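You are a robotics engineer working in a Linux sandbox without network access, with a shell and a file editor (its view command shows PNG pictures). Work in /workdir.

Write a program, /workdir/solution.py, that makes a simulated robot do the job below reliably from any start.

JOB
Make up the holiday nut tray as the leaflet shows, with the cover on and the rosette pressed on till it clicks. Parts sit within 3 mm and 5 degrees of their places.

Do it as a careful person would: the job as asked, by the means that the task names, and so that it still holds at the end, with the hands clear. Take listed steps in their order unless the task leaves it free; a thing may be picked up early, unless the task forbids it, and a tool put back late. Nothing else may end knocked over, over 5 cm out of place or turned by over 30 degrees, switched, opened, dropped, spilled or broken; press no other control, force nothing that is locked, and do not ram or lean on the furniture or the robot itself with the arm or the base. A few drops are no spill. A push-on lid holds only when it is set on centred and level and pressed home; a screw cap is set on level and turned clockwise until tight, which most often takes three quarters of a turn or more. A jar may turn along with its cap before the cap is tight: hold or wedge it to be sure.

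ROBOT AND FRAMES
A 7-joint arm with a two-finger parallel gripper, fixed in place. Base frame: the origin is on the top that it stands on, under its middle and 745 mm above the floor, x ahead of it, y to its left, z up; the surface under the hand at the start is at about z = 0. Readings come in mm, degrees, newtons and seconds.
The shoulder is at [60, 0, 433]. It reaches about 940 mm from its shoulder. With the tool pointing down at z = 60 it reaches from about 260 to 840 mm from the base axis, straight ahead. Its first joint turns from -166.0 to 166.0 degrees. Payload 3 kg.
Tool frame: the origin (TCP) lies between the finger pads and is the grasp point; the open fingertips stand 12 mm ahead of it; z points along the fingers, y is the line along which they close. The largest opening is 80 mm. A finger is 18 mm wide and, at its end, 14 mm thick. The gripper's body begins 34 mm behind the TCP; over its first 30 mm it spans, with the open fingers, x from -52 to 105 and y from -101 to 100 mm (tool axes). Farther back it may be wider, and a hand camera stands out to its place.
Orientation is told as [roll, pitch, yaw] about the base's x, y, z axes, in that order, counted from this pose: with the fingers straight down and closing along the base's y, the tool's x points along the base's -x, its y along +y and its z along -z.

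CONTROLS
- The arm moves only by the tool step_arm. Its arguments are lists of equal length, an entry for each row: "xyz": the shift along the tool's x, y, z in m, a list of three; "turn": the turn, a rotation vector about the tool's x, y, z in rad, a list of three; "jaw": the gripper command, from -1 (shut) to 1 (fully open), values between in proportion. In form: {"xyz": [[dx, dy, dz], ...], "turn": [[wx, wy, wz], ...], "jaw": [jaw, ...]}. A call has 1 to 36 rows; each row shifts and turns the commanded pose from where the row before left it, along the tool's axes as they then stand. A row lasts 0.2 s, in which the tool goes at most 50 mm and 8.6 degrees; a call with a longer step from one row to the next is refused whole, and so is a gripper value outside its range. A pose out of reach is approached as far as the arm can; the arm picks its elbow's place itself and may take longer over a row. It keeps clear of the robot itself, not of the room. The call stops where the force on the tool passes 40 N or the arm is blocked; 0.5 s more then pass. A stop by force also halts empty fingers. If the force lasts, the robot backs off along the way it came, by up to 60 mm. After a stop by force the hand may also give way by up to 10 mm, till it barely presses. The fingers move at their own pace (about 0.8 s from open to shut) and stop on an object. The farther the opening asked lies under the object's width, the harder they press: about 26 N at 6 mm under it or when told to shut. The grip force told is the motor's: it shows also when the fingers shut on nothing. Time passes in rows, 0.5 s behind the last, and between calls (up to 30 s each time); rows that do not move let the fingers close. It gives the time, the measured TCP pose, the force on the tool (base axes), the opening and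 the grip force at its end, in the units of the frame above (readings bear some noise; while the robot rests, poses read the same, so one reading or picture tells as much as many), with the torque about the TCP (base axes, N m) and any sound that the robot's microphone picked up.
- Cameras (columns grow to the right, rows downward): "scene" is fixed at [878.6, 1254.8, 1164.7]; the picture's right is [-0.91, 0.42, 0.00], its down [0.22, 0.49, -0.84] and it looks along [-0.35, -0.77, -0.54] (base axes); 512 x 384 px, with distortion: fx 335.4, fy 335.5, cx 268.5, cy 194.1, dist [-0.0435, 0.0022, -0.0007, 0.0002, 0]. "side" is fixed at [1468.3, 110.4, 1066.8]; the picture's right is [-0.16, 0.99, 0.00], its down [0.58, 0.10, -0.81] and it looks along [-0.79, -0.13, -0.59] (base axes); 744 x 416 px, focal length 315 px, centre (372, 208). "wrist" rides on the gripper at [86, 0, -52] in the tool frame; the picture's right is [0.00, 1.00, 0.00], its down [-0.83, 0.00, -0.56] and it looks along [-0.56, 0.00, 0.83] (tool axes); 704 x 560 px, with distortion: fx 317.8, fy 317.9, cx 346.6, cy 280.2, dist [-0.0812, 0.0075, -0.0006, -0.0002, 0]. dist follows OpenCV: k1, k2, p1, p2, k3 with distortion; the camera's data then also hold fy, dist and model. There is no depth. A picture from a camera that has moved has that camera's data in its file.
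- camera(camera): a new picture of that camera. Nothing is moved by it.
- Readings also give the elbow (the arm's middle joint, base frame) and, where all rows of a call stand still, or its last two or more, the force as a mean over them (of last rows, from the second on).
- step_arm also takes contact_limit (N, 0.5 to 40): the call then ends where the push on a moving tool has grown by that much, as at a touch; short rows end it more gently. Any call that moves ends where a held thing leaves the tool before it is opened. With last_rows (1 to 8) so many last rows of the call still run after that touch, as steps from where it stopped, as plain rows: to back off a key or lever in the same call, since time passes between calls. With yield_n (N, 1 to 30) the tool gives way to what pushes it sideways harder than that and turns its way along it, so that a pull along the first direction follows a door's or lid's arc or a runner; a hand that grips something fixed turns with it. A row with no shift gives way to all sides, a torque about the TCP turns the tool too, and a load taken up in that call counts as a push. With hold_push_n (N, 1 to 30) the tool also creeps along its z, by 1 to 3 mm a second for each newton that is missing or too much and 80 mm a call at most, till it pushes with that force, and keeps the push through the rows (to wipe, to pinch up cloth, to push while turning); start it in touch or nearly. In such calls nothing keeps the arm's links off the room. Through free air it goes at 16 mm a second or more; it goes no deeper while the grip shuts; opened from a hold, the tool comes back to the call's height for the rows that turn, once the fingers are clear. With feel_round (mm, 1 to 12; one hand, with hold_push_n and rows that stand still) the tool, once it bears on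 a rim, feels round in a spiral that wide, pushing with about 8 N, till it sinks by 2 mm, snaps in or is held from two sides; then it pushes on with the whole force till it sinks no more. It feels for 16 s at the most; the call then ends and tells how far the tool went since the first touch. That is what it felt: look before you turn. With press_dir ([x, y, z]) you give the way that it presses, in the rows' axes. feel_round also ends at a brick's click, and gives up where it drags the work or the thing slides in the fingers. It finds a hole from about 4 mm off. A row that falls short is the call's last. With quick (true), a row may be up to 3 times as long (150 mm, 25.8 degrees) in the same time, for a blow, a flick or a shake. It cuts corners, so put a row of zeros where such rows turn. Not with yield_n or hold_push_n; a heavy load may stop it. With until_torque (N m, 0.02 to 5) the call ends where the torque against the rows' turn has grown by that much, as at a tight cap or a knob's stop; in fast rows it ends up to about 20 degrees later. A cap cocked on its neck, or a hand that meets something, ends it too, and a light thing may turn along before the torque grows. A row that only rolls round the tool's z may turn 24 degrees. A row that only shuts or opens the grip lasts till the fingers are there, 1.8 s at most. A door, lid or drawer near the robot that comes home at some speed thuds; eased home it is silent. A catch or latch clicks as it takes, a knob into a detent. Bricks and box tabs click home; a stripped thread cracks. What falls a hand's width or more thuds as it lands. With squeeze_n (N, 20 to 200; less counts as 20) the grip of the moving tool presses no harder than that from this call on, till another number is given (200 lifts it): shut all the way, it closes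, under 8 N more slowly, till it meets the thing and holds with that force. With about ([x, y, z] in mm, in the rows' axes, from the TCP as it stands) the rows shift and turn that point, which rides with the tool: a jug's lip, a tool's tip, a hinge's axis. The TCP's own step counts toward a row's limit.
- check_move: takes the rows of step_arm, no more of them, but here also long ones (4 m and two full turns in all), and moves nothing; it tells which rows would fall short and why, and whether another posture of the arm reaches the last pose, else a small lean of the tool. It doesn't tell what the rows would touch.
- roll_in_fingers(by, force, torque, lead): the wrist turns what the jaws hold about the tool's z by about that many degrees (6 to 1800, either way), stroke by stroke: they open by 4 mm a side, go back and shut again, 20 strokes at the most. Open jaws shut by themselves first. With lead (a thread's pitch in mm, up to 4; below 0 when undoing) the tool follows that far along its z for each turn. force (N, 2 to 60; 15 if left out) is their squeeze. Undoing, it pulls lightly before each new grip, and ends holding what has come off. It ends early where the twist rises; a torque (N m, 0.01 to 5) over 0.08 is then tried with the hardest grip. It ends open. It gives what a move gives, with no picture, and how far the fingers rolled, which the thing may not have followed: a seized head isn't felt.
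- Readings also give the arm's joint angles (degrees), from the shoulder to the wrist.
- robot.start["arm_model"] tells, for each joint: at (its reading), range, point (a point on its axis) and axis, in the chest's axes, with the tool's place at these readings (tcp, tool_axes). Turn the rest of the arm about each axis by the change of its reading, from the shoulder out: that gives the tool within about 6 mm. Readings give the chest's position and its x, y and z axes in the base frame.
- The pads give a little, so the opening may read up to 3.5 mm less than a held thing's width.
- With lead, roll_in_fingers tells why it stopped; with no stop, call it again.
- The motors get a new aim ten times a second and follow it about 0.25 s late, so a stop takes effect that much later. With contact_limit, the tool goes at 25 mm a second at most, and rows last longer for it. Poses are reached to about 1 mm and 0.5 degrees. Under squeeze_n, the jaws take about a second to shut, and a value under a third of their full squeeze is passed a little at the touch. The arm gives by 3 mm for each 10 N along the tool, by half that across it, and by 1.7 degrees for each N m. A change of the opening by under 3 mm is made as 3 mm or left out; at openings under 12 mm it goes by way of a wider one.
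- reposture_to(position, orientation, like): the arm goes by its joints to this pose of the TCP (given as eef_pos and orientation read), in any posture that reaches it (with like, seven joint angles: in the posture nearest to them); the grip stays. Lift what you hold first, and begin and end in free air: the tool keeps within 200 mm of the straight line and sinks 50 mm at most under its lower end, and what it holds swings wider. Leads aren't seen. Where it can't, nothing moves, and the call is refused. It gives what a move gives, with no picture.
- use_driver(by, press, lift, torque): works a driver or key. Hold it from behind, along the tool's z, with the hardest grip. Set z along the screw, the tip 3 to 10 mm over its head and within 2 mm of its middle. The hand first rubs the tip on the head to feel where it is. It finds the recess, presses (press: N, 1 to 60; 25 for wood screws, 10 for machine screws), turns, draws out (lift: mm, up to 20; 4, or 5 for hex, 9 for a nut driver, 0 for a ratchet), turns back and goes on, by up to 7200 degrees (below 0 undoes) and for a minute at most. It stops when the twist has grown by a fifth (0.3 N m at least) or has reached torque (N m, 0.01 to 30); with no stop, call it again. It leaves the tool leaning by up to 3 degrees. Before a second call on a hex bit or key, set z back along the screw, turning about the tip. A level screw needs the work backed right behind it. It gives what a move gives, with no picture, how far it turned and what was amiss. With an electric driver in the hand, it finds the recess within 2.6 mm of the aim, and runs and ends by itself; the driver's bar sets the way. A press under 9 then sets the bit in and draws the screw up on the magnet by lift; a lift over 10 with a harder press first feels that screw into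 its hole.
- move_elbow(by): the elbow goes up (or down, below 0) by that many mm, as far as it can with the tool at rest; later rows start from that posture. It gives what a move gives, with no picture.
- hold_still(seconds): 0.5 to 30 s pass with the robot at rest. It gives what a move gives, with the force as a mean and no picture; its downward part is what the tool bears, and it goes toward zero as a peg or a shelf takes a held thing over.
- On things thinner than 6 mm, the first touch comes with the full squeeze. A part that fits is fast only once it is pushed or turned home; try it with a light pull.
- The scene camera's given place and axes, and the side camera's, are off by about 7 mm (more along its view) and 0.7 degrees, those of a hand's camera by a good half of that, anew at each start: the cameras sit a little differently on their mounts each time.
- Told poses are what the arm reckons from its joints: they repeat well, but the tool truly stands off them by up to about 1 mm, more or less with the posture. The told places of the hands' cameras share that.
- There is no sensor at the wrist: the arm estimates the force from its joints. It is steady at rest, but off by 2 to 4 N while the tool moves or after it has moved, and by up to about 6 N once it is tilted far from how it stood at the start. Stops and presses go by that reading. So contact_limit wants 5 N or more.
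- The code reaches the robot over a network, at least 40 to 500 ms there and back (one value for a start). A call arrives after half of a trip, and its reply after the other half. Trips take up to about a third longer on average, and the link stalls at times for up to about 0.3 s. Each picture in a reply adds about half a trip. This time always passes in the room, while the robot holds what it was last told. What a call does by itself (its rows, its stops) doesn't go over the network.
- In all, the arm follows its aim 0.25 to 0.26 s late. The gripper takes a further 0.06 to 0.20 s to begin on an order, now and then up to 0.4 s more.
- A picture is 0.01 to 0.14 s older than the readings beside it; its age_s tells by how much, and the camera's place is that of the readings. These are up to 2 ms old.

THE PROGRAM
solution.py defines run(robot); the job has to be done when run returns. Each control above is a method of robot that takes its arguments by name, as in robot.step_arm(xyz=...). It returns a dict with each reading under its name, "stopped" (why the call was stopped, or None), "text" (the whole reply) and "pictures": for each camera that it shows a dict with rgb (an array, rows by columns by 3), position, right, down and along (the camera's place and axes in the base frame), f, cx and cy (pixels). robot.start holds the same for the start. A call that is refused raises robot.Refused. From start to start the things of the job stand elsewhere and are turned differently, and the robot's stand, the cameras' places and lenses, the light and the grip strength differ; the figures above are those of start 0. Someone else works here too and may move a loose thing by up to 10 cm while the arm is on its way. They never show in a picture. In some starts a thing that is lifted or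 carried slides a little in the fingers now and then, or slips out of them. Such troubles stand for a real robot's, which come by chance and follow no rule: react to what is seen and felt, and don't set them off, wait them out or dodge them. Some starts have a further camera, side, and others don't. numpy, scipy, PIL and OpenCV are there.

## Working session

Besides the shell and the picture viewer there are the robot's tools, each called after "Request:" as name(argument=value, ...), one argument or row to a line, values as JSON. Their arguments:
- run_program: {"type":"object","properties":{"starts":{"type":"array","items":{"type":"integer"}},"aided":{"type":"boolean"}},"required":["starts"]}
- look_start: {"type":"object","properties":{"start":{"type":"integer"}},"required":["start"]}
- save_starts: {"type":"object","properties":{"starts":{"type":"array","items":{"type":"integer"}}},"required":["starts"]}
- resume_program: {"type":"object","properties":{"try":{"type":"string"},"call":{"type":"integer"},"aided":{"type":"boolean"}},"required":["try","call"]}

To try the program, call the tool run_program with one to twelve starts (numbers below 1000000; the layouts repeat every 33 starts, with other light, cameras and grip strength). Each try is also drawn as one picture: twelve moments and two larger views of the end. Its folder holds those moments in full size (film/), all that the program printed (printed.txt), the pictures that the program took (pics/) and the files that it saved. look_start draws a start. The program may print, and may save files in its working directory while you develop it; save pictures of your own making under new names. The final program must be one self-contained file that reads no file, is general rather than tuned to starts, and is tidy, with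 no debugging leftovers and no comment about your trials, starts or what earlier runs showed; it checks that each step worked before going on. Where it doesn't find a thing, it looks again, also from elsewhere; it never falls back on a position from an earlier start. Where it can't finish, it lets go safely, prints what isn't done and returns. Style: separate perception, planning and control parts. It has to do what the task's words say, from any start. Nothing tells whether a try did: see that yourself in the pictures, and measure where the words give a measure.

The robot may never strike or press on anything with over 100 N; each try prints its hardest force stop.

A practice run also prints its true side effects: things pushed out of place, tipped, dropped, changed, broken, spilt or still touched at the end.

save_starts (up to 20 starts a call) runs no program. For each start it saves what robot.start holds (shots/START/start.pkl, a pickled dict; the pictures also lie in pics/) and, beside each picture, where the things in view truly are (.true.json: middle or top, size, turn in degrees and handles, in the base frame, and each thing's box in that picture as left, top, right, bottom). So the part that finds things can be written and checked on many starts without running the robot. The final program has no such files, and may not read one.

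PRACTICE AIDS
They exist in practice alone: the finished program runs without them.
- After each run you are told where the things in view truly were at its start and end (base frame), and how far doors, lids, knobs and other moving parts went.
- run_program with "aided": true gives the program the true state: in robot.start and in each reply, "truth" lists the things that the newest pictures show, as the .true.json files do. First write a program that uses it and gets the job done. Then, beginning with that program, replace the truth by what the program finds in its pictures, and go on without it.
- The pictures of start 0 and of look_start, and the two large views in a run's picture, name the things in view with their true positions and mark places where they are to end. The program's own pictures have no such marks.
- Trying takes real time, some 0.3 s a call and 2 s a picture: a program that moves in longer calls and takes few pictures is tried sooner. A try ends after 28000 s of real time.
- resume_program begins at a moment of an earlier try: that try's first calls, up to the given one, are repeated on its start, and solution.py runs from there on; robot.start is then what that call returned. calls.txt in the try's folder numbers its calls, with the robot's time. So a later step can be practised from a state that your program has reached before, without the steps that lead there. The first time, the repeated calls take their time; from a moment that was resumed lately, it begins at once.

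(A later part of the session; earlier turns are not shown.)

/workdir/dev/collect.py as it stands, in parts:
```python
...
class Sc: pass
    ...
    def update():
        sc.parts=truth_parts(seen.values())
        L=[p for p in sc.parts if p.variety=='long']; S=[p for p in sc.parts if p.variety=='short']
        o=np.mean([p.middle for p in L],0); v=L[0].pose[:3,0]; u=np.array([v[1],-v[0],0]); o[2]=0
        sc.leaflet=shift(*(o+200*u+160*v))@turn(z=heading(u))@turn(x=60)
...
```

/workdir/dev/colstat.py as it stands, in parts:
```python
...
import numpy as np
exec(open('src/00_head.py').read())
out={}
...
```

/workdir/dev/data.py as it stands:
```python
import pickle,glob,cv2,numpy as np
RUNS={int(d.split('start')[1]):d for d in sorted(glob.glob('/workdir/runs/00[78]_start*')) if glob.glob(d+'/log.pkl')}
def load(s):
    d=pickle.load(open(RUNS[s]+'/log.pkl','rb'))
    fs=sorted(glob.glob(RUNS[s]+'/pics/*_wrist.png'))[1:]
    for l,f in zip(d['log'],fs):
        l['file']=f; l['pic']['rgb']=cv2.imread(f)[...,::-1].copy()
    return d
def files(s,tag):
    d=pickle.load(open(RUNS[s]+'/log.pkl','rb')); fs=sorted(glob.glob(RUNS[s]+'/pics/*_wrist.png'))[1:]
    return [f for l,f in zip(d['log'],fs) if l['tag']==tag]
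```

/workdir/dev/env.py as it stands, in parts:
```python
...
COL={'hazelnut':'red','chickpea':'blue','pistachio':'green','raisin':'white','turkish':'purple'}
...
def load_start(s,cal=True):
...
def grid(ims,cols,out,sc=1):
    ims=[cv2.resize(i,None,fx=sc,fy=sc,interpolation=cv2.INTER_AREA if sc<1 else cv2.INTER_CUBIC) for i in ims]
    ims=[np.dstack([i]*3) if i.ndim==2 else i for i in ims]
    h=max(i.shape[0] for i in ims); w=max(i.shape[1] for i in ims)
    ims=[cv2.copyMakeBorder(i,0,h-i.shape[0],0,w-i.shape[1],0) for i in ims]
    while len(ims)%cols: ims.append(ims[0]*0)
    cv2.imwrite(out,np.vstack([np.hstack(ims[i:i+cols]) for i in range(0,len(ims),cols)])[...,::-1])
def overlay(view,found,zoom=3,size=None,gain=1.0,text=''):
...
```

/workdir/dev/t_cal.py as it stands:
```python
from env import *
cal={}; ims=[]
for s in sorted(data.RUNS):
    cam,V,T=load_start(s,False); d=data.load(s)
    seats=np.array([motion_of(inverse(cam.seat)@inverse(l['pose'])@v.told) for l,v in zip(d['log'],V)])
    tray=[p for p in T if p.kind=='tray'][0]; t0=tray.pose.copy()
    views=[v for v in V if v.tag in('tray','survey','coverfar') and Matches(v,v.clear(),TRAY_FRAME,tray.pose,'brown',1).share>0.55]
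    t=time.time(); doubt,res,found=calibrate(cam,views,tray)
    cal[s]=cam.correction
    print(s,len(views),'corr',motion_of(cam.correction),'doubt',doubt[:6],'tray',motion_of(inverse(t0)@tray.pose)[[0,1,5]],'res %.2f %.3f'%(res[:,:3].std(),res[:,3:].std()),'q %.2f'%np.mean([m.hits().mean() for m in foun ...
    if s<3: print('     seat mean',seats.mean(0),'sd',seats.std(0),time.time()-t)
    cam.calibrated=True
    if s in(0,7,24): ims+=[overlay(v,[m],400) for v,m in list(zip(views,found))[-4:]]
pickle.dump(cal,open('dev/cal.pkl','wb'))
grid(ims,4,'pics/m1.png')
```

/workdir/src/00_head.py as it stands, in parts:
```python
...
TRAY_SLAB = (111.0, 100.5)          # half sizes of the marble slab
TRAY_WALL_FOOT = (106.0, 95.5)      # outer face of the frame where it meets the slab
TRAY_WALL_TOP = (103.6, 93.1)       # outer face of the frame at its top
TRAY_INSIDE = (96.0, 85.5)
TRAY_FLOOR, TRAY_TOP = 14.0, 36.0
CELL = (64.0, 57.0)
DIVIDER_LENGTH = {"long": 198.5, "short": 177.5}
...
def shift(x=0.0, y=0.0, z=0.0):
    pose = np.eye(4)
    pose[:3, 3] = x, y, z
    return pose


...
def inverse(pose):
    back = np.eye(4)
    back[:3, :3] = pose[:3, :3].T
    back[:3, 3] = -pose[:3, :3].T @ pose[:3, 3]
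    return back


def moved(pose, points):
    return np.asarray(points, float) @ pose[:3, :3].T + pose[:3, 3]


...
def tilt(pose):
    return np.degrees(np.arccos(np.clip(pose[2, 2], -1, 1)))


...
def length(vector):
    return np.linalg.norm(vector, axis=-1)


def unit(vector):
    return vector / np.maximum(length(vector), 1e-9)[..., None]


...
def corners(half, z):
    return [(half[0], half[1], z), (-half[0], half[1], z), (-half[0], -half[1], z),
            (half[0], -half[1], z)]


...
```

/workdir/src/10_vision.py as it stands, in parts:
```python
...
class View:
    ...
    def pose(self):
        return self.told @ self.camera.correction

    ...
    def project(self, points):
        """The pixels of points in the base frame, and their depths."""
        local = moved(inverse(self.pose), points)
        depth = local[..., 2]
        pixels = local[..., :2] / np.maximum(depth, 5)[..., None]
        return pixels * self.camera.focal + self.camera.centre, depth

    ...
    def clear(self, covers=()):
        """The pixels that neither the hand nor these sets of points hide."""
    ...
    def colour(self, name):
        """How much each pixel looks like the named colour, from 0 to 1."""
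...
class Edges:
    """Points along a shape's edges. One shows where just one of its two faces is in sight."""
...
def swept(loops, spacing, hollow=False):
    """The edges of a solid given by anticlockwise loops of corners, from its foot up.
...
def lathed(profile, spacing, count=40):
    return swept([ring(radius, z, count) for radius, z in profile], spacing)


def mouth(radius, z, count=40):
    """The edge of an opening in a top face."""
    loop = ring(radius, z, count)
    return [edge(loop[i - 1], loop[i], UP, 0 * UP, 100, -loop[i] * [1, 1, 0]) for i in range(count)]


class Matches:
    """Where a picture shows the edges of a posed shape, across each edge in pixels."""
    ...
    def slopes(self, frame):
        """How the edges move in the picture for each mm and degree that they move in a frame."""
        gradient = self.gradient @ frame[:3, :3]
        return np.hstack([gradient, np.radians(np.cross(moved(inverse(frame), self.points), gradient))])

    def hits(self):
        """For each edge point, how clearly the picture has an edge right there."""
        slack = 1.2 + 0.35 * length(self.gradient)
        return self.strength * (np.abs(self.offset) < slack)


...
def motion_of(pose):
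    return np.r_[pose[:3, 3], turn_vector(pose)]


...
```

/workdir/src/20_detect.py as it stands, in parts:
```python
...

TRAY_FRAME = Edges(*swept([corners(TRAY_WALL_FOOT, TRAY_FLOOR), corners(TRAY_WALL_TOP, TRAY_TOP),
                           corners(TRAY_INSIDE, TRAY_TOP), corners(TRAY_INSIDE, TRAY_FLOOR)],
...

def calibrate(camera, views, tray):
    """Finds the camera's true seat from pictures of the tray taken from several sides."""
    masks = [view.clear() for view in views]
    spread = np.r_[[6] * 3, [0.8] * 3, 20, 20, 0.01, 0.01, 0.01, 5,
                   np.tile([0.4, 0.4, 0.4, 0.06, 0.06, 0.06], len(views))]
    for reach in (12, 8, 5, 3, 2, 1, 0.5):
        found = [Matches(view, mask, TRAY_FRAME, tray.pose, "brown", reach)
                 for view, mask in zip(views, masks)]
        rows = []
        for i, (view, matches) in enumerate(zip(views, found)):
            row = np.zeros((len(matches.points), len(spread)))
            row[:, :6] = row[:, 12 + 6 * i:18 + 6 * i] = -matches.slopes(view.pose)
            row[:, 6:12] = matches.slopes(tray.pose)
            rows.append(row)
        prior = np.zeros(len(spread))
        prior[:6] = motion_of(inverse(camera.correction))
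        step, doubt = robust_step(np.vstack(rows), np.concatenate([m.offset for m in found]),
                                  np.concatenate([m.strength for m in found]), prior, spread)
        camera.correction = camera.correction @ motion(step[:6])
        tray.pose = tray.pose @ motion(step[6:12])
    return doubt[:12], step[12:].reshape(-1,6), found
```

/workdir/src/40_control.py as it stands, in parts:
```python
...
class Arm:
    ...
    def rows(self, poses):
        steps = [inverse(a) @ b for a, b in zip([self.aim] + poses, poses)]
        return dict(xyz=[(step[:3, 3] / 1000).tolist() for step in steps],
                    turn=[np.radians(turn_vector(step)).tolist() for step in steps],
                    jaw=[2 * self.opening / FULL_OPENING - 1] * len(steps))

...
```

View /workdir/pics/m1.png

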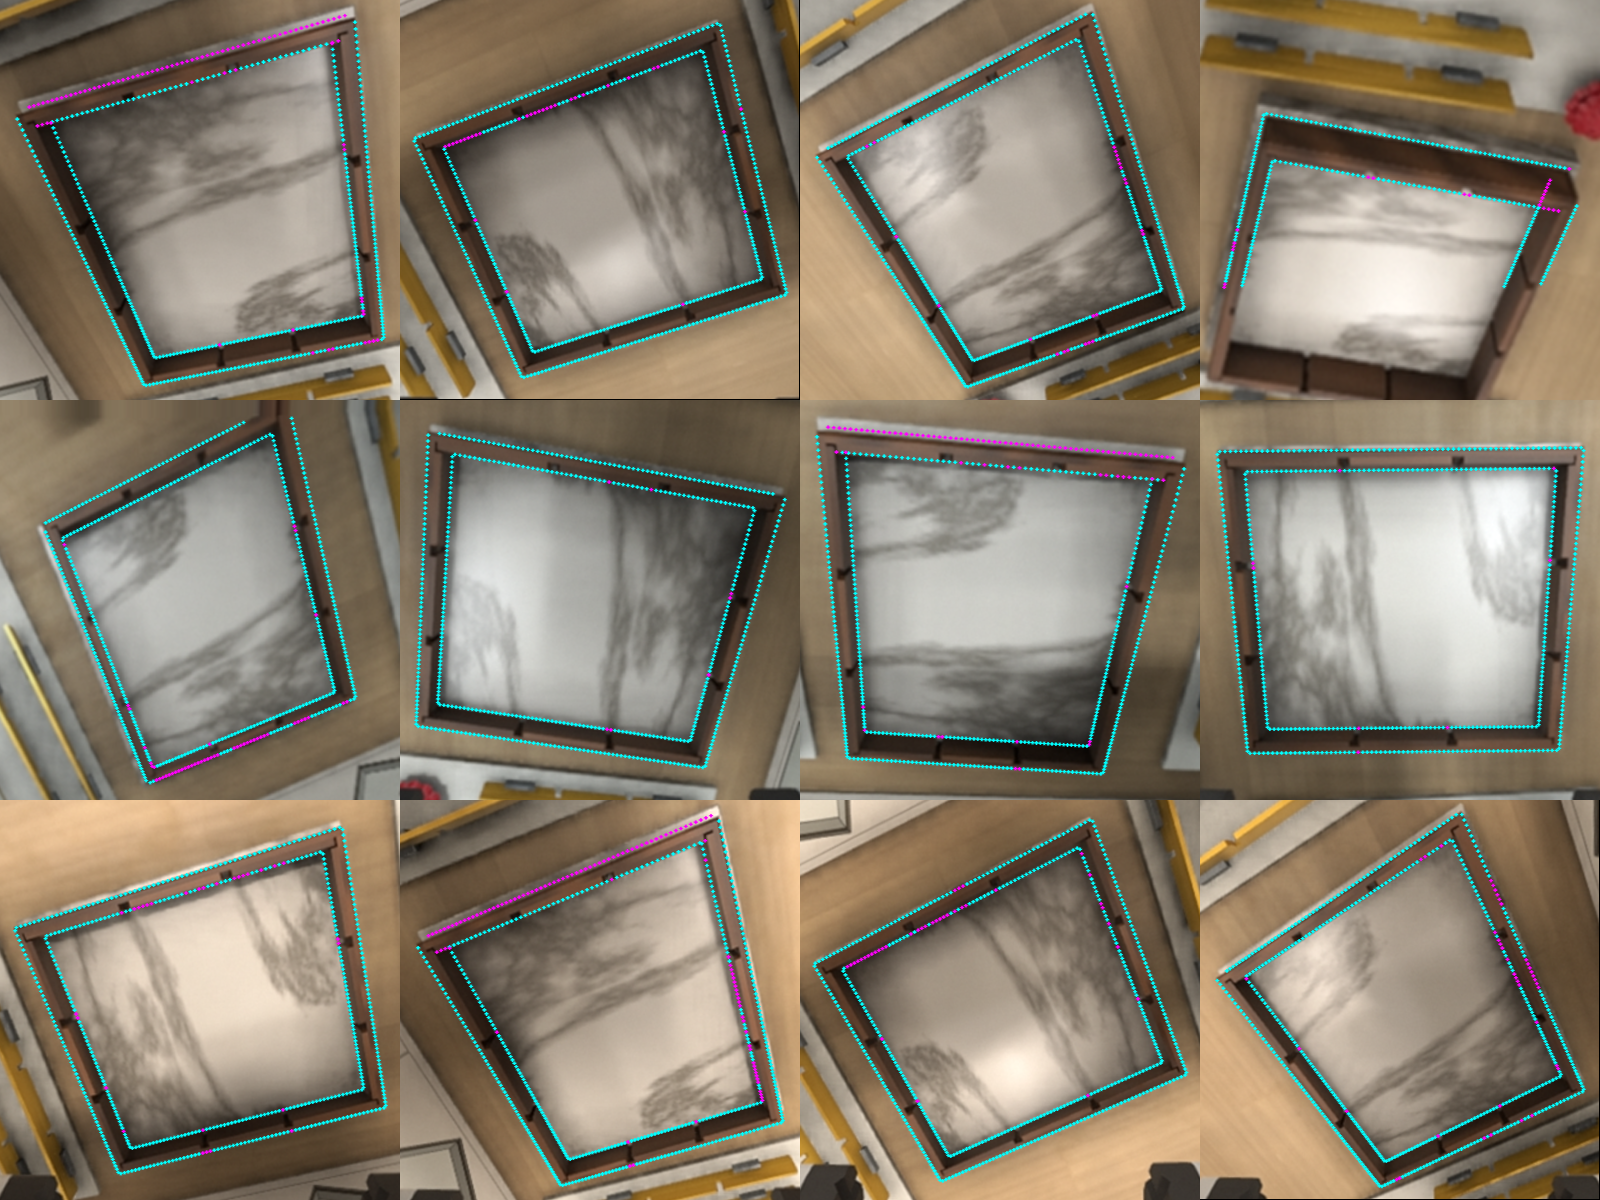

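```bash
cd /workdir && cat > dev/dims.py <<'EOF'
from env import *
def shows_mask(view,clear,E,pose):
    m=Matches(view,clear,E,pose,None,0.5); return m
def param_slopes(m,pose,make,p,k):
    """slopes of matches m (of edge group k of make(p)) wrt params"""
    E0=make(p)[k][0]; loc=moved(inverse(pose),m.points)
    from scipy.spatial import cKDTree
    idx=cKDTree(E0.point).query(loc)[1]; out=[]
    for j in range(len(p)):
        q=np.array(p,float); q[j]+=1e-3; E1=CACHE.setdefault((id(make),tuple(q)),None) or make(q); CACHE[(id(make),tuple(q))]=E1
        d=(E1[k][0].point[idx]-E0.point[idx])/1e-3
        out.append((m.gradient*(d@pose[:3,:3].T)).sum(1))
    return np.array(out).T
CACHE={}
def cached(f):
    c={}
    def g(p):
        k=tuple(np.round(p,6))
        if k not in c: c[k]=f(p)
        return c[k]
    return g
def reduce(J,r,w,spread,npar):
    H=J.T@(J*w[:,None]); g=J.T@(w*r); H[npar:,npar:]+=np.diag(1/np.array(spread,float)**2)
    K=H[:npar,npar:]@np.linalg.inv(H[npar:,npar:])
    return H[:npar,:npar]-K@H[npar:,:npar], g[:npar]-K@g[npar:]
EOF
cat > dev/t_traydims.py <<'EOF'
from dims import *
make=cached(lambda p:[(Edges(*swept([corners(p[0:2],p[8]),corners(p[2:4],36),corners(p[4:6],36),corners(p[6:8],p[8])],3,hollow=True)),'brown')])
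p=np.array([104,93.5,103.6,93.1,96,85.5,96,85.5,14])
S=[]
for s in (0,1,4,7,9,17,24,29,31):
    cam,V,T=load_start(s); tray=[q for q in T if q.kind=='tray'][0]
    views=[v for v in V if v.tag in('tray','survey','coverfar') and Matches(v,v.clear(),TRAY_FRAME,tray.pose,'brown',1).share>0.55]
    for v in views: v.colour('brown'); v.maps={'brown':v.maps['brown']}
    S.append((cam,views,tray))
for it in range(4):
    TRAY_FRAME=make(p)[0][0]; import env; env.TRAY_FRAME=TRAY_FRAME; H=np.eye(len(p))*.5; g=0; Q=[]
    for cam,views,tray in S:
        doubt,res,found=calibrate(cam,views,tray); n=len(p)
        spread=np.r_[[6]*3,[0.8]*3,20,20,0.5,0.05,0.05,5,np.tile([0.4,0.4,0.4,0.06,0.06,0.06],len(views))]; rows=[];R=[]
        for i,(v,m) in enumerate(zip(views,found)):
            row=np.zeros((len(m.points),n+len(spread))); row[:,:n]=param_slopes(m,tray.pose,make,p,0)
            row[:,n:n+6]=row[:,n+12+6*i:n+18+6*i]=-m.slopes(v.pose); row[:,n+6:n+12]=m.slopes(tray.pose); rows.append(row)
            R.append(m.offset+m.slopes(v.pose)@res[i])
        r=np.concatenate([m.offset for m in found]); w=np.concatenate([m.strength for m in found])/(1+(np.concatenate(R)/1.0)**2)**2
        h,gg=reduce(np.vstack(rows),r,w,spread,n); H=H+h; g=g+gg; Q.append(np.mean([m.hits().mean() for m in found]))
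    p=p+np.linalg.solve(H,g); print(p,np.mean(Q))
print(np.sqrt(np.diag(np.linalg.inv(H))))
EOF
python3 dev/t_traydims.py
```

```text
[104.65  93.8  104.17  93.64  95.75  85.19  96.01  85.54  15.25] 0.9185956
[104.85  93.95 104.42  93.89  95.68  85.07  95.97  85.51  15.86] 0.9322074
[104.91  94.04 104.54  94.01  95.68  85.05  95.95  85.47  16.19] 0.93211204
[104.93  94.08 104.62  94.08  95.7   85.06  95.93  85.45  16.38] 0.9301413
[0.06 0.06 0.05 0.04 0.06 0.05 0.04 0.04 0.06]
```

```bash
cd /workdir && python3 - <<'EOF'
s=open('src/00_head.py').read()
s=s.replace('''TRAY_WALL_FOOT = (106.0, 95.5)      # outer face of the frame where it meets the slab
TRAY_WALL_TOP = (103.6, 93.1)       # outer face of the frame at its top
TRAY_INSIDE = (96.0, 85.5)
''','''TRAY_OUTSIDE = (104.7, 94.1)        # and of the wooden frame on it
TRAY_INSIDE = (95.8, 85.3)
''')
open('src/00_head.py','w').write(s)
s=open('src/20_detect.py').read()
i=s.index('TRAY_FRAME ='); j=s.index('def calibrate')
s=s[:i]+'''TRAY_FRAME = Edges(*swept([corners(TRAY_OUTSIDE, 16.3), corners(TRAY_OUTSIDE, TRAY_TOP),
                           corners(TRAY_INSIDE, TRAY_TOP), corners(TRAY_INSIDE, 16.3)],
                          3, hollow=True))


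'''+s[j:]
open('src/20_detect.py','w').write(s)
s=open('src/30_planning.py').read()
s=s.replace('TRAY_WALL_TOP','TRAY_OUTSIDE').replace('TRAY_WALL_FOOT','TRAY_OUTSIDE')
open('src/30_planning.py','w').write(s)
EOF
python3 dev/t_cal.py | cut -c1-150 | awk 'NR>1' | grep -v seat; cat > dev/t_shapes.py <<'EOF'
from dims import *
def cupshape(p,col):
    return [(Edges(*lathed([(p[0],0),(p[1],11),(p[2],22),(p[3],38)],4)),col if col!='white' else None),(Edges(*mouth(p[4],38)),col)]
pc=np.array([19.5,21.8,23.8,23.8,21.])
ims=[]
for s in (0,4,7,25,17,29):
    cam,V,T=load_start(s)
    for v in [v for v in V if v.tag=='cup'][:3]:
        c=min([p for p in T if p.kind=='cup'],key=lambda p:length(view_xy:=v.project(p.middle)[0]-cam.centre))
        f=Fit(cupshape(pc,c.variety),c.pose,[(v,v.clear())],[8,8,8,15,15,.01],(8,5,3,2,1,.5),pivot=30)
        print(s,c,c.tilt,'d',moved(f.pose,[0,0,19])-c.middle,'tilt %.1f q %.2f'%(tilt(f.pose),f.quality),f.doubt[:5])
        ims.append(overlay(v,f.found,260,gain=1.3))
grid(ims,6,'pics/m1.png')
ims=[]
for s in (0,4,7,25,17,29):
    cam,V,T=load_start(s)
    for v in [v for v in V if v.tag=='div']:
        for c in sorted([p for p in T if p.kind=='divider'],key=lambda p:length(v.project(p.middle)[0]-cam.centre))[:2]:
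            h=(DIVIDER_LENGTH[c.variety]/2,1.5)
            f=Fit([(Edges(*swept([corners(h,0),corners(h,22)],1.5)),'gold')],c.pose,[(v,v.clear())]+[(w,w.clear()) for w in V if w.tag=='tray'],[5,5,5,3,3,3],(4,3,2,1,.5),pivot=11)
            if s in(0,4,7): print(s,c,'d',motion_of(inverse(c.pose)@f.pose),'q %.2f'%f.quality,f.doubt)
EOF
python3 dev/t_shapes.py
```

```text
1 8 corr [ -2.27  -0.59 -14.74   0.44   0.21  -0.19] doubt [0.44 0.41 0.19 0.06 0.07 0.08] tray [-0.87  0.11 -0.13] res 0.08 0.011 q 0.92
2 3 corr [ 3.64 -0.69 -0.3   0.02 -0.19 -0.12] doubt [0.91 0.82 0.43 0.12 0.15 0.2 ] tray [-1.23 -0.13 -0.4 ] res 0.10 0.006 q 0.95
4 8 corr [ 2.9  -1.36 -4.75  0.38  0.14 -0.15] doubt [0.43 0.45 0.19 0.07 0.07 0.08] tray [ 1.24  0.47 -0.05] res 0.09 0.010 q 0.91
7 5 corr [-0.28 -0.62 -7.69 -0.05  0.09  0.  ] doubt [0.63 0.49 0.25 0.08 0.12 0.14] tray [-0.63 -0.8  -0.48] res 0.11 0.016 q 0.96
9 8 corr [ 2.01  4.93  1.   -0.09  0.26  0.22] doubt [0.37 0.41 0.2  0.06 0.06 0.07] tray [1.47 0.48 0.43] res 0.12 0.017 q 0.91
14 4 corr [-4.61  1.64  0.75 -0.1   0.31 -0.22] doubt [0.66 0.58 0.3  0.09 0.12 0.14] tray [-0.29  1.27 -0.38] res 0.09 0.011 q 0.91
17 7 corr [ 0.34 -0.48  0.13 -0.03  0.38  0.19] doubt [0.46 0.42 0.2  0.07 0.08 0.11] tray [0.56 0.52 0.3 ] res 0.11 0.013 q 0.96
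19 4 corr [ 4.19  7.44 -1.57 -0.44  0.1  -0.04] doubt [0.68 0.61 0.31 0.1  0.13 0.14] tray [-0.11 -0.45  0.08] res 0.15 0.010 q 0.94
24 7 corr [ 2.18  4.26 -5.75 -0.41  0.21  0.28] doubt [0.44 0.46 0.2  0.07 0.08 0.11] tray [ 0.14 -0.48  0.  ] res 0.09 0.011 q 0.93
25 2 corr [ 0.32 -4.09  3.79 -0.06 -0.04  0.02] doubt [3.62 2.19 1.68 0.33 0.28 0.59] tray [ 0.16 -0.65  0.35] res 0.02 0.005 q 0.93
29 7 corr [-1.95  0.37 -2.49 -0.25 -0.3  -0.08] doubt [0.45 0.49 0.21 0.08 0.08 0.11] tray [-0.58 -1.06 -0.18] res 0.12 0.013 q 0.92
31 9 corr [ 3.35  0.46 -1.72  0.26  0.1   0.41] doubt [0.36 0.41 0.19 0.06 0.06 0.07] tray [ 0.08  0.8  -0.19] res 0.11 0.012 q 0.93
0 white cup 20 d [2.21 0.18 2.79] tilt 21.1 q 0.91 [0.29 0.44 0.59 0.61 0.88]
0 purple cup 0 d [-0.66 -0.08  1.54] tilt 1.7 q 0.77 [ 0.9   0.9   0.93 11.43 11.53]
0 white cup 0 d [ 1.61 -0.54  2.29] tilt 3.4 q 0.83 [0.27 0.37 0.65 0.75 0.78]
4 red cup 15 d [-0.11 -0.87  0.49] tilt 15.3 q 0.96 [0.37 0.39 0.64 0.74 0.63]
4 blue cup 13 d [-1.08 -2.59  0.09] tilt 13.6 q 0.85 [0.41 0.36 0.71 0.71 0.64]
4 purple cup 0 d [-1.38 -2.24 -1.38] tilt 1.7 q 0.73 [0.27 0.27 0.97 2.23 2.34]
7 white cup 20 d [ 0.47 -0.71 -0.95] tilt 19.5 q 0.78 [0.35 0.25 1.01 1.3  0.88]
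7 purple cup 15 d [-0.24 -0.77  0.01] tilt 16.2 q 0.75 [0.48 0.18 0.83 0.99 0.9 ]
7 white cup 0 d [ 1.71 -0.4   1.8 ] tilt 3.7 q 0.91 [0.22 0.45 0.73 0.72 0.88]
25 red cup 0 d [ 0.45 -1.91  0.85] tilt 1.4 q 0.96 [0.94 0.2  1.02 0.96 0.8 ]
25 white cup 14 d [0.29 0.3  3.24] tilt 15.5 q 0.93 [0.19 0.49 0.57 0.61 0.86]
25 white cup 0 d [ 0.85 -0.31  2.29] tilt 3.5 q 0.84 [0.34 0.33 0.66 0.74 0.75]
17 white cup 22 d [1.36 0.11 2.71] tilt 22.5 q 0.93 [0.16 0.54 0.58 0.6  0.92]
17 purple cup 0 d [-0.2  -0.6   1.86] tilt 0.9 q 0.81 [ 1.07  1.07  0.84 13.38 13.39]
17 white cup 0 d [ 1.43 -0.21  2.1 ] tilt 2.9 q 0.96 [0.39 0.17 0.65 0.9  0.62]
29 white cup 21 d [1.08 0.47 1.8 ] tilt 21.8 q 0.89 [0.4  0.18 0.73 0.9  0.63]
29 white cup 15 d [1.89 0.57 2.01] tilt 17.4 q 0.83 [0.52 0.3  0.71 0.9  0.69]
29 blue cup 15 d [-0.    0.24 -1.48] tilt 14.7 q 0.88 [0.31 0.29 0.86 1.39 1.34]
0 long divider d [ 0.53  0.19  2.19  0.19 -0.09 -0.04] q 0.80 [0.17 0.07 0.13 0.3  0.11 0.05]
0 long divider d [ 0.76  0.21  2.49 -0.01  0.13 -0.01] q 0.73 [0.13 0.05 0.12 0.22 0.11 0.05]
0 short divider d [ 0.72 -0.4   1.63 -0.31 -0.03 -0.08] q 0.73 [0.17 0.05 0.14 0.22 0.15 0.05]
0 short divider d [ 0.78 -0.48  1.13 -0.04  0.05 -0.02] q 0.77 [0.18 0.1  0.19 0.27 0.2  0.11]
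4 long divider d [ 1.36 -1.62  2.06 -0.26 -0.31 -0.11] q 0.75 [0.17 0.05 0.14 0.23 0.14 0.05]
4 long divider d [ 1.32 -0.95  1.46  1.23 -0.07 -0.11] q 0.67 [0.13 0.06 0.16 0.31 0.13 0.05]
4 short divider d [ 0.65 -1.75  0.9  -0.49 -0.03 -0.1 ] q 0.69 [0.16 0.05 0.17 0.22 0.19 0.05]
4 short divider d [ 0.54 -1.71  0.6  -0.31  0.23 -0.21] q 0.75 [0.18 0.11 0.22 0.26 0.22 0.11]
7 long divider d [ 0.18 -0.45  1.49  1.26 -0.04 -0.21] q 0.79 [0.18 0.06 0.14 0.24 0.13 0.05]
7 long divider d [ 0.15 -0.85  2.03  0.16 -0.12 -0.23] q 0.71 [0.17 0.06 0.14 0.26 0.12 0.05]
7 short divider d [-0.48 -0.53  1.79 -0.44  0.11 -0.22] q 0.80 [0.17 0.05 0.18 0.24 0.19 0.06]
7 short divider d [-0.6  -0.58  1.79 -0.46 -0.09 -0.16] q 0.74 [0.17 0.11 0.21 0.31 0.21 0.11]
```

View /workdir/pics/m1.png

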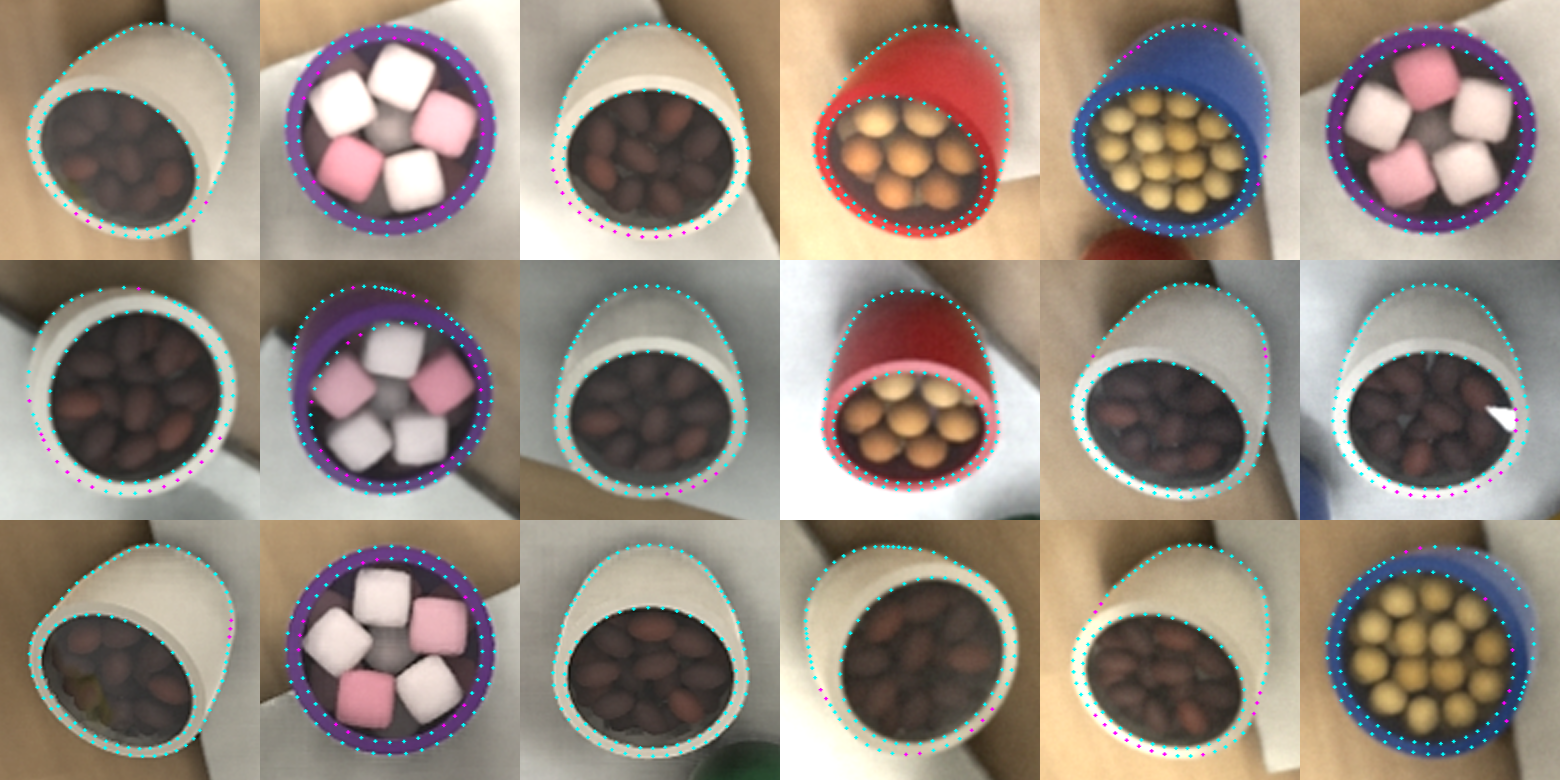

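```bash
cd /workdir && sed -i 's/16\.3/TRAY_FLOOR/g; s/corners(TRAY_OUTSIDE, TRAY_TOP)/corners(TRAY_OUTSIDE, 34)/; s/corners(TRAY_INSIDE, TRAY_TOP)/corners(TRAY_INSIDE, 34)/' src/20_detect.py && python3 dev/t_cal.py | grep -v seat | cut -c1-60,100-160 | head -4; cat > dev/t_shapes2.py <<'EOF'
from dims import *
def mk(col): return cached(lambda p:[(Edges(*lathed([(p[0],0),(p[1],11),(p[2],22),(p[3],p[5])],5)),col if col!='white' else None),(Edges(*mouth(p[4],p[6])),col)])
makes={c:mk(c) for c in COL.values()}
dmake={k:cached(lambda p:[(Edges(*swept([corners((p[0],p[1]),p[2]),corners((p[0],p[1]),p[3])],1.5)),'gold')]) for k in('long','short')}
P={c:np.array([19.5,21.8,23.8,23.8,21.,38,38]) for c in COL.values()}; P['long']=np.array([99.25,1.5,0,22]); P['short']=np.array([88.75,1.5,0,22]); makes.update(dmake)
for it in range(3):
  H={c:np.eye(len(P[c]))*.3 for c in P}; g={c:0 for c in P}; Q={c:[] for c in P}
  for s in (0,1,4,7,9,17,24,29,31):
    cam,V,T=load_start(s)
    V=[v for v in V if v.tag in('cup','div','tray')]; masks=[v.clear() for v in V]
    for c in T:
        if c.kind not in('cup','divider') or c.tilt: continue
        k=c.variety; make=makes[k]; p=P[k]; sights=[]
        for v,m in zip(V,masks):
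            px,d=v.project(c.middle)
            if 60<d<(230 if c.kind=='cup' else 330) and 60<px[0]<740 and 60<px[1]<420: sights.append((v,m))
        if not sights: continue
        sp=[5,5,.4,.05,.05,.01 if c.kind=='cup' else 3]
        f=Fit(make(p),c.pose,sights,sp,(4,2,1,.5))
        if f.quality<0.6: continue
        Q[k].append(f.quality); n=len(make(p))
        J=np.vstack([np.hstack([param_slopes(m,f.pose,make,p,i%n),m.slopes(f.pose)]) for i,m in enumerate(f.found) if len(m.points)])
        r=np.concatenate([m.offset for m in f.found]); w=np.concatenate([m.strength for m in f.found])/(1+(r/1.2)**2)**2
        r=r+J[:,len(p):]@motion_of(inverse(c.pose)@f.pose)
        h,gg=reduce(J,r,w,sp,len(p)); H[k]+=h; g[k]=g[k]+gg
  for k in P:
    P[k]=P[k]+np.linalg.solve(H[k],g[k])
    if it==2: print(k,P[k],len(Q[k]),'%.2f'%np.mean(Q[k]),np.sqrt(np.diag(np.linalg.inv(H[k]))))
EOF
python3 dev/t_shapes2.py; cat > dev/t_ros.py <<'EOF'
from env import *
ims=[]
for s in (0,4,17,24,19,29):
    cam,V,T=load_start(s); r=[p for p in T if p.kind=='rosette'][0]
    vs=[v for v in V if v.tag=='ros']+sorted([v for v in V if v.tag in('div','cover','tray')],key=lambda v:length(v.project(r.middle)[0]-cam.centre+[0,60]))
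    for v in vs[:3]:
        px,d=v.project(r.middle); z=d/35
        M=np.array([[z,0,130-px[0]*z],[0,z,130-px[1]*z]]); im=cv2.warpAffine(v.rgb,M,(260,260),flags=cv2.INTER_CUBIC)[::-1,::-1].copy()
        cv2.putText(im,'%d el %d tilt %d'%(s,np.degrees(np.arcsin(unit(v.pose[:3,3]-r.middle)[2])),r.tilt),(3,13),0,.5,(255,255,255)); ims.append(im)
grid(ims,6,'pics/m1.png')
EOF
python3 dev/t_ros.py
```

```text
0 9 corr [ 1.47 -2.88  9.23  0.22 -0.02 -0.1 ] doubt [0.38 0.45 -0.45] res 0.16 0.019 q 0.94
1 8 corr [ -2.26  -1.31 -12.8    0.45   0.2   -0.19] doubt [.9   0.17 -0.13] res 0.09 0.012 q 0.92
2 3 corr [ 3.7  -1.45  1.64  0.01 -0.18 -0.13] doubt [0.92 0.17 -0.39] res 0.09 0.006 q 0.95
4 8 corr [ 2.98 -2.19 -2.8   0.38  0.13 -0.15] doubt [0.44 0.53 -0.05] res 0.08 0.008 q 0.91
red [19.52 21.77 23.29 23.66 20.26 38.26 38.18] 12 0.94 [0.07 0.07 0.06 0.04 0.02 0.11 0.1 ]
blue [19.37 21.76 23.15 23.64 20.29 38.44 38.28] 15 0.93 [0.07 0.06 0.06 0.04 0.02 0.11 0.1 ]
green [19.18 21.86 23.2  23.7  20.35 38.26 38.06] 18 0.90 [0.06 0.05 0.05 0.03 0.01 0.1  0.1 ]
white [20.72 22.96 23.89 23.83 20.25 37.92 37.82] 13 0.89 [0.06 0.06 0.05 0.04 0.02 0.13 0.11]
purple [18.95 21.99 23.13 23.73 20.34 38.02 37.88] 8 0.79 [0.1  0.07 0.07 0.03 0.02 0.16 0.15]
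long [99.02  1.44  0.12 22.2 ] 18 0.80 [0.02 0.01 0.1  0.1 ]
short [88.75  1.48 -0.28 21.55] 18 0.75 [0.03 0.01 0.11 0.1 ]
```

View /workdir/pics/m1.png

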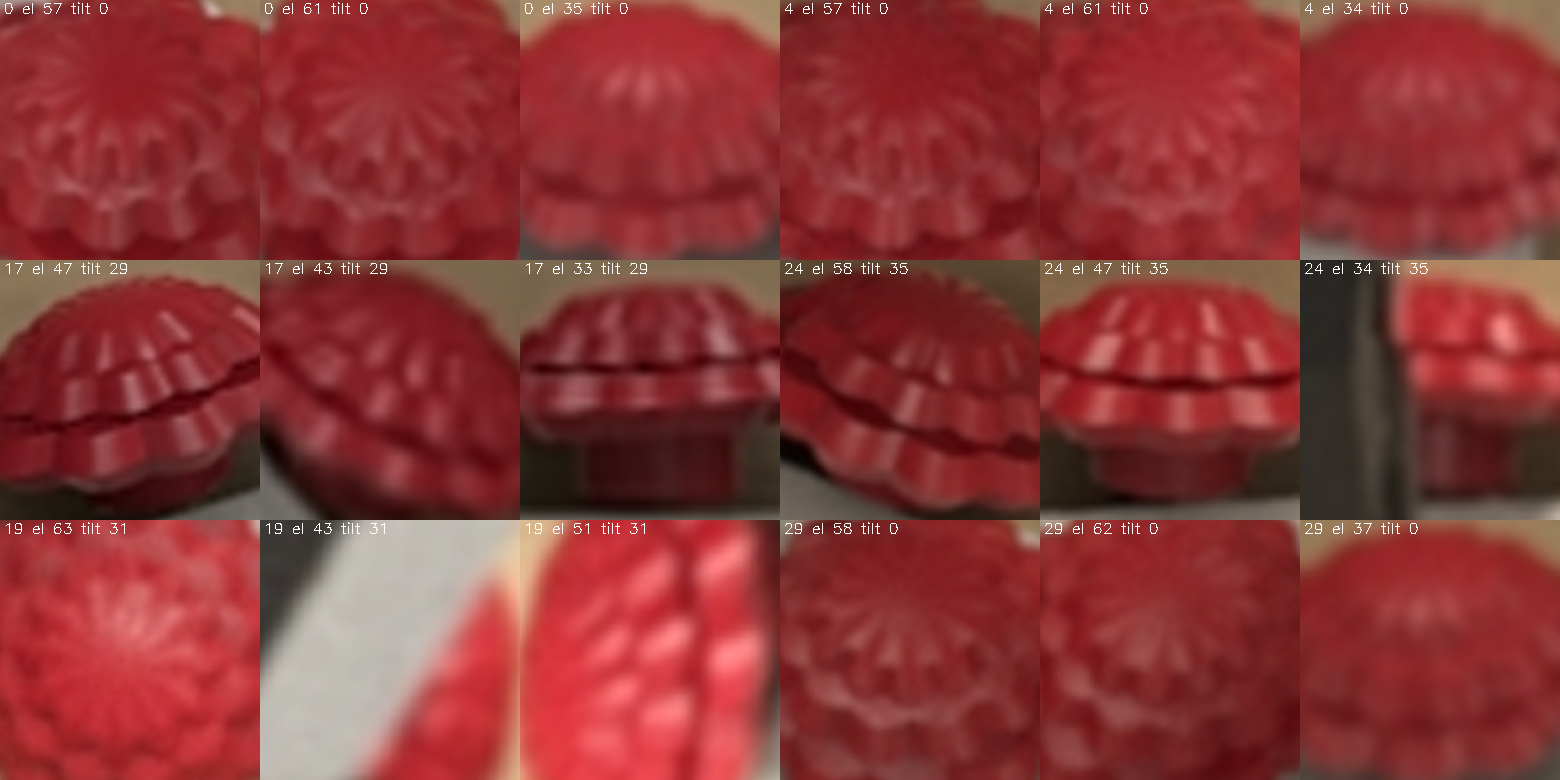

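```bash
cd /workdir
cat > dev/t_ros2.py <<'EOF'
from dims import *
make=cached(lambda p:[(Edges(*lathed([(p[0],0),(p[1],p[2]),(p[3],13.5),(p[4],20),(4,p[5])],3,32)),'red')])
p=np.array([9,20.2,9,19,12.5,22.])
for it in range(3):
  H=np.eye(len(p))*.5; g=0; ims=[]
  for s in sorted(data.RUNS):
    cam,V,T=load_start(s); c=[q for q in T if q.kind=='rosette'][0]; sights=[]
    for v in V:
        px,d=v.project(c.middle)
        if 60<d<(330 if s!=19 else 500) and 60<px[0]<740 and 60<px[1]<420: sights.append((v,v.clear()))
    sp=[5,5,.3,.05,.05,.01] if not c.tilt else [5,5,5,25,25,.01]
    f=Fit(make(p),c.pose,sights,sp,(6,5,4,3,2,1,.5),pivot=12)
    J=np.vstack([np.hstack([param_slopes(m,f.pose,make,p,0),m.slopes(f.pose)]) for i,m in enumerate(f.found) if len(m.points)])
    r=np.concatenate([m.offset for m in f.found]); w=np.concatenate([m.strength for m in f.found])/(1+(r/2)**2)**2
    if not c.tilt: r=r+J[:,len(p):]@motion_of(inverse(c.pose)@f.pose)
    h,gg=reduce(J,r,w,sp,len(p)); H+=h; g=g+gg
    if it==2:
        out=[s,len(sights),c.tilt,'%.1f q %.2f'%(tilt(f.pose),f.quality),moved(f.pose,[0,0,11])-c.middle]
        for sg in sights:
            if sg[0].tag=='ros':
                f1=Fit(make(p),f.pose,[sg],[5,5,5,15,15,.01],(4,3,2,1,.5),pivot=12); out.append(motion_of(inverse(f.pose@shift(z=12))@f1.pose@shift(z=12))[:5].round(1))
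        print(*out)
        if s in(0,17,24): ims+=[overlay(v,[m],200) for (v,_),m in zip(sights,f.found) if len(m.points)>10][-4:]
  p=p+np.linalg.solve(H,g); print(p)
for s in (0,24,7):
    cam,V,T=load_start(s); v=[v for v in V if v.tag=='cover'][0]
    ims2=globals().setdefault('ims2',[]); ims2+=[v.rgb,np.clip(128+v.colour('glass')*110,0,255).astype(np.uint8)]
grid(ims,12,'pics/m1.png',0.66); grid([ims2[i] for i in (0,2,4,1,3,5)],3,'pics/m2.png',0.66)
cv2.imwrite('pics/m1.png',np.vstack([cv2.imread('pics/m1.png')[:,:1584],cv2.imread('pics/m2.png')[:,:1584]]))
EOF
python3 dev/t_ros2.py
```

```text
[ 8.94 20.53  9.91 19.32 11.7  22.43]
[ 8.99 20.75 10.4  19.39 11.   22.29]
0 4 0 0.0 q 0.79 [ 0.37 -0.56 -0.02] [-0.5  1.1  1.2  0.4  0.4] [-0.2  0.6  0.9 -3.7 -6.2]
1 4 0 0.0 q 0.82 [ 1.17 -0.47  0.  ] [-0.1  1.3 -0.6 -0.3  2.7] [-0.1  0.3  1.8  0.3  3. ]
2 3 0 0.0 q 0.73 [-0.15  0.34 -0.01] [ 0.5  1.3  1.6 -0.7  1.3] [ 0.8 -0.2  0.4 -0.8 -1.1]
4 4 0 0.0 q 0.81 [ 0.11 -0.68 -0.01] [-1.5 -0.   2.2 -0.4  0.5] [-0.2  0.4  0.4  4.4 -1.7]
7 5 0 0.0 q 0.80 [-0.67 -0.47 -0.07] [ 1.7 -0.2  3.7 -0.4 -4.8] [ 0.4 -0.9  0.8 -0.2  1.4]
9 3 0 0.0 q 0.85 [-0.33 -0.77  0.01] [-0.3  0.2  1.2 -0.6 -0.7]
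14 5 0 0.0 q 0.82 [ 0.71 -1.32 -0.01] [ 0.5 -0.1 -0.9  1.8 -1.8] [ 0.4  1.2  1.8 -2.  -1.2]
17 3 29 28.2 q 0.84 [1.07 0.04 0.12] [ 2.  -2.1  1.1 -1.5 -1.2]
19 2 31 31.6 q 0.79 [-0.01 -0.14 -0.12] [0.  0.  1.4 2.4 1.2]
24 4 35 35.7 q 0.87 [ 0.49  0.86 -0.  ] [ 0.4 -0.5  0.5 -0.   0.2] [ 0.3 -0.3  0.1 -1.9  0.4]
25 3 0 0.0 q 0.75 [-1.28 -0.16 -0.01] [ 1.6  1.5  2.   2.1 -0.7] [ 0.  -0.4  1.2 -1.2  0.8]
29 4 0 0.0 q 0.86 [ 0.42  0.43 -0.  ] [-0.   0.5  1.  -0.2  1.1] [ 0.4 -0.  -0.3 -1.  -0.8]
31 5 0 0.0 q 0.86 [ 0.31 -0.3  -0.12] [ 0.7 -0.5  1.8 -2.3 -0.7] [-0.5  0.1  0.4  0.8  0.4]
[ 8.92 20.86 10.64 19.4  10.62 22.17]
```

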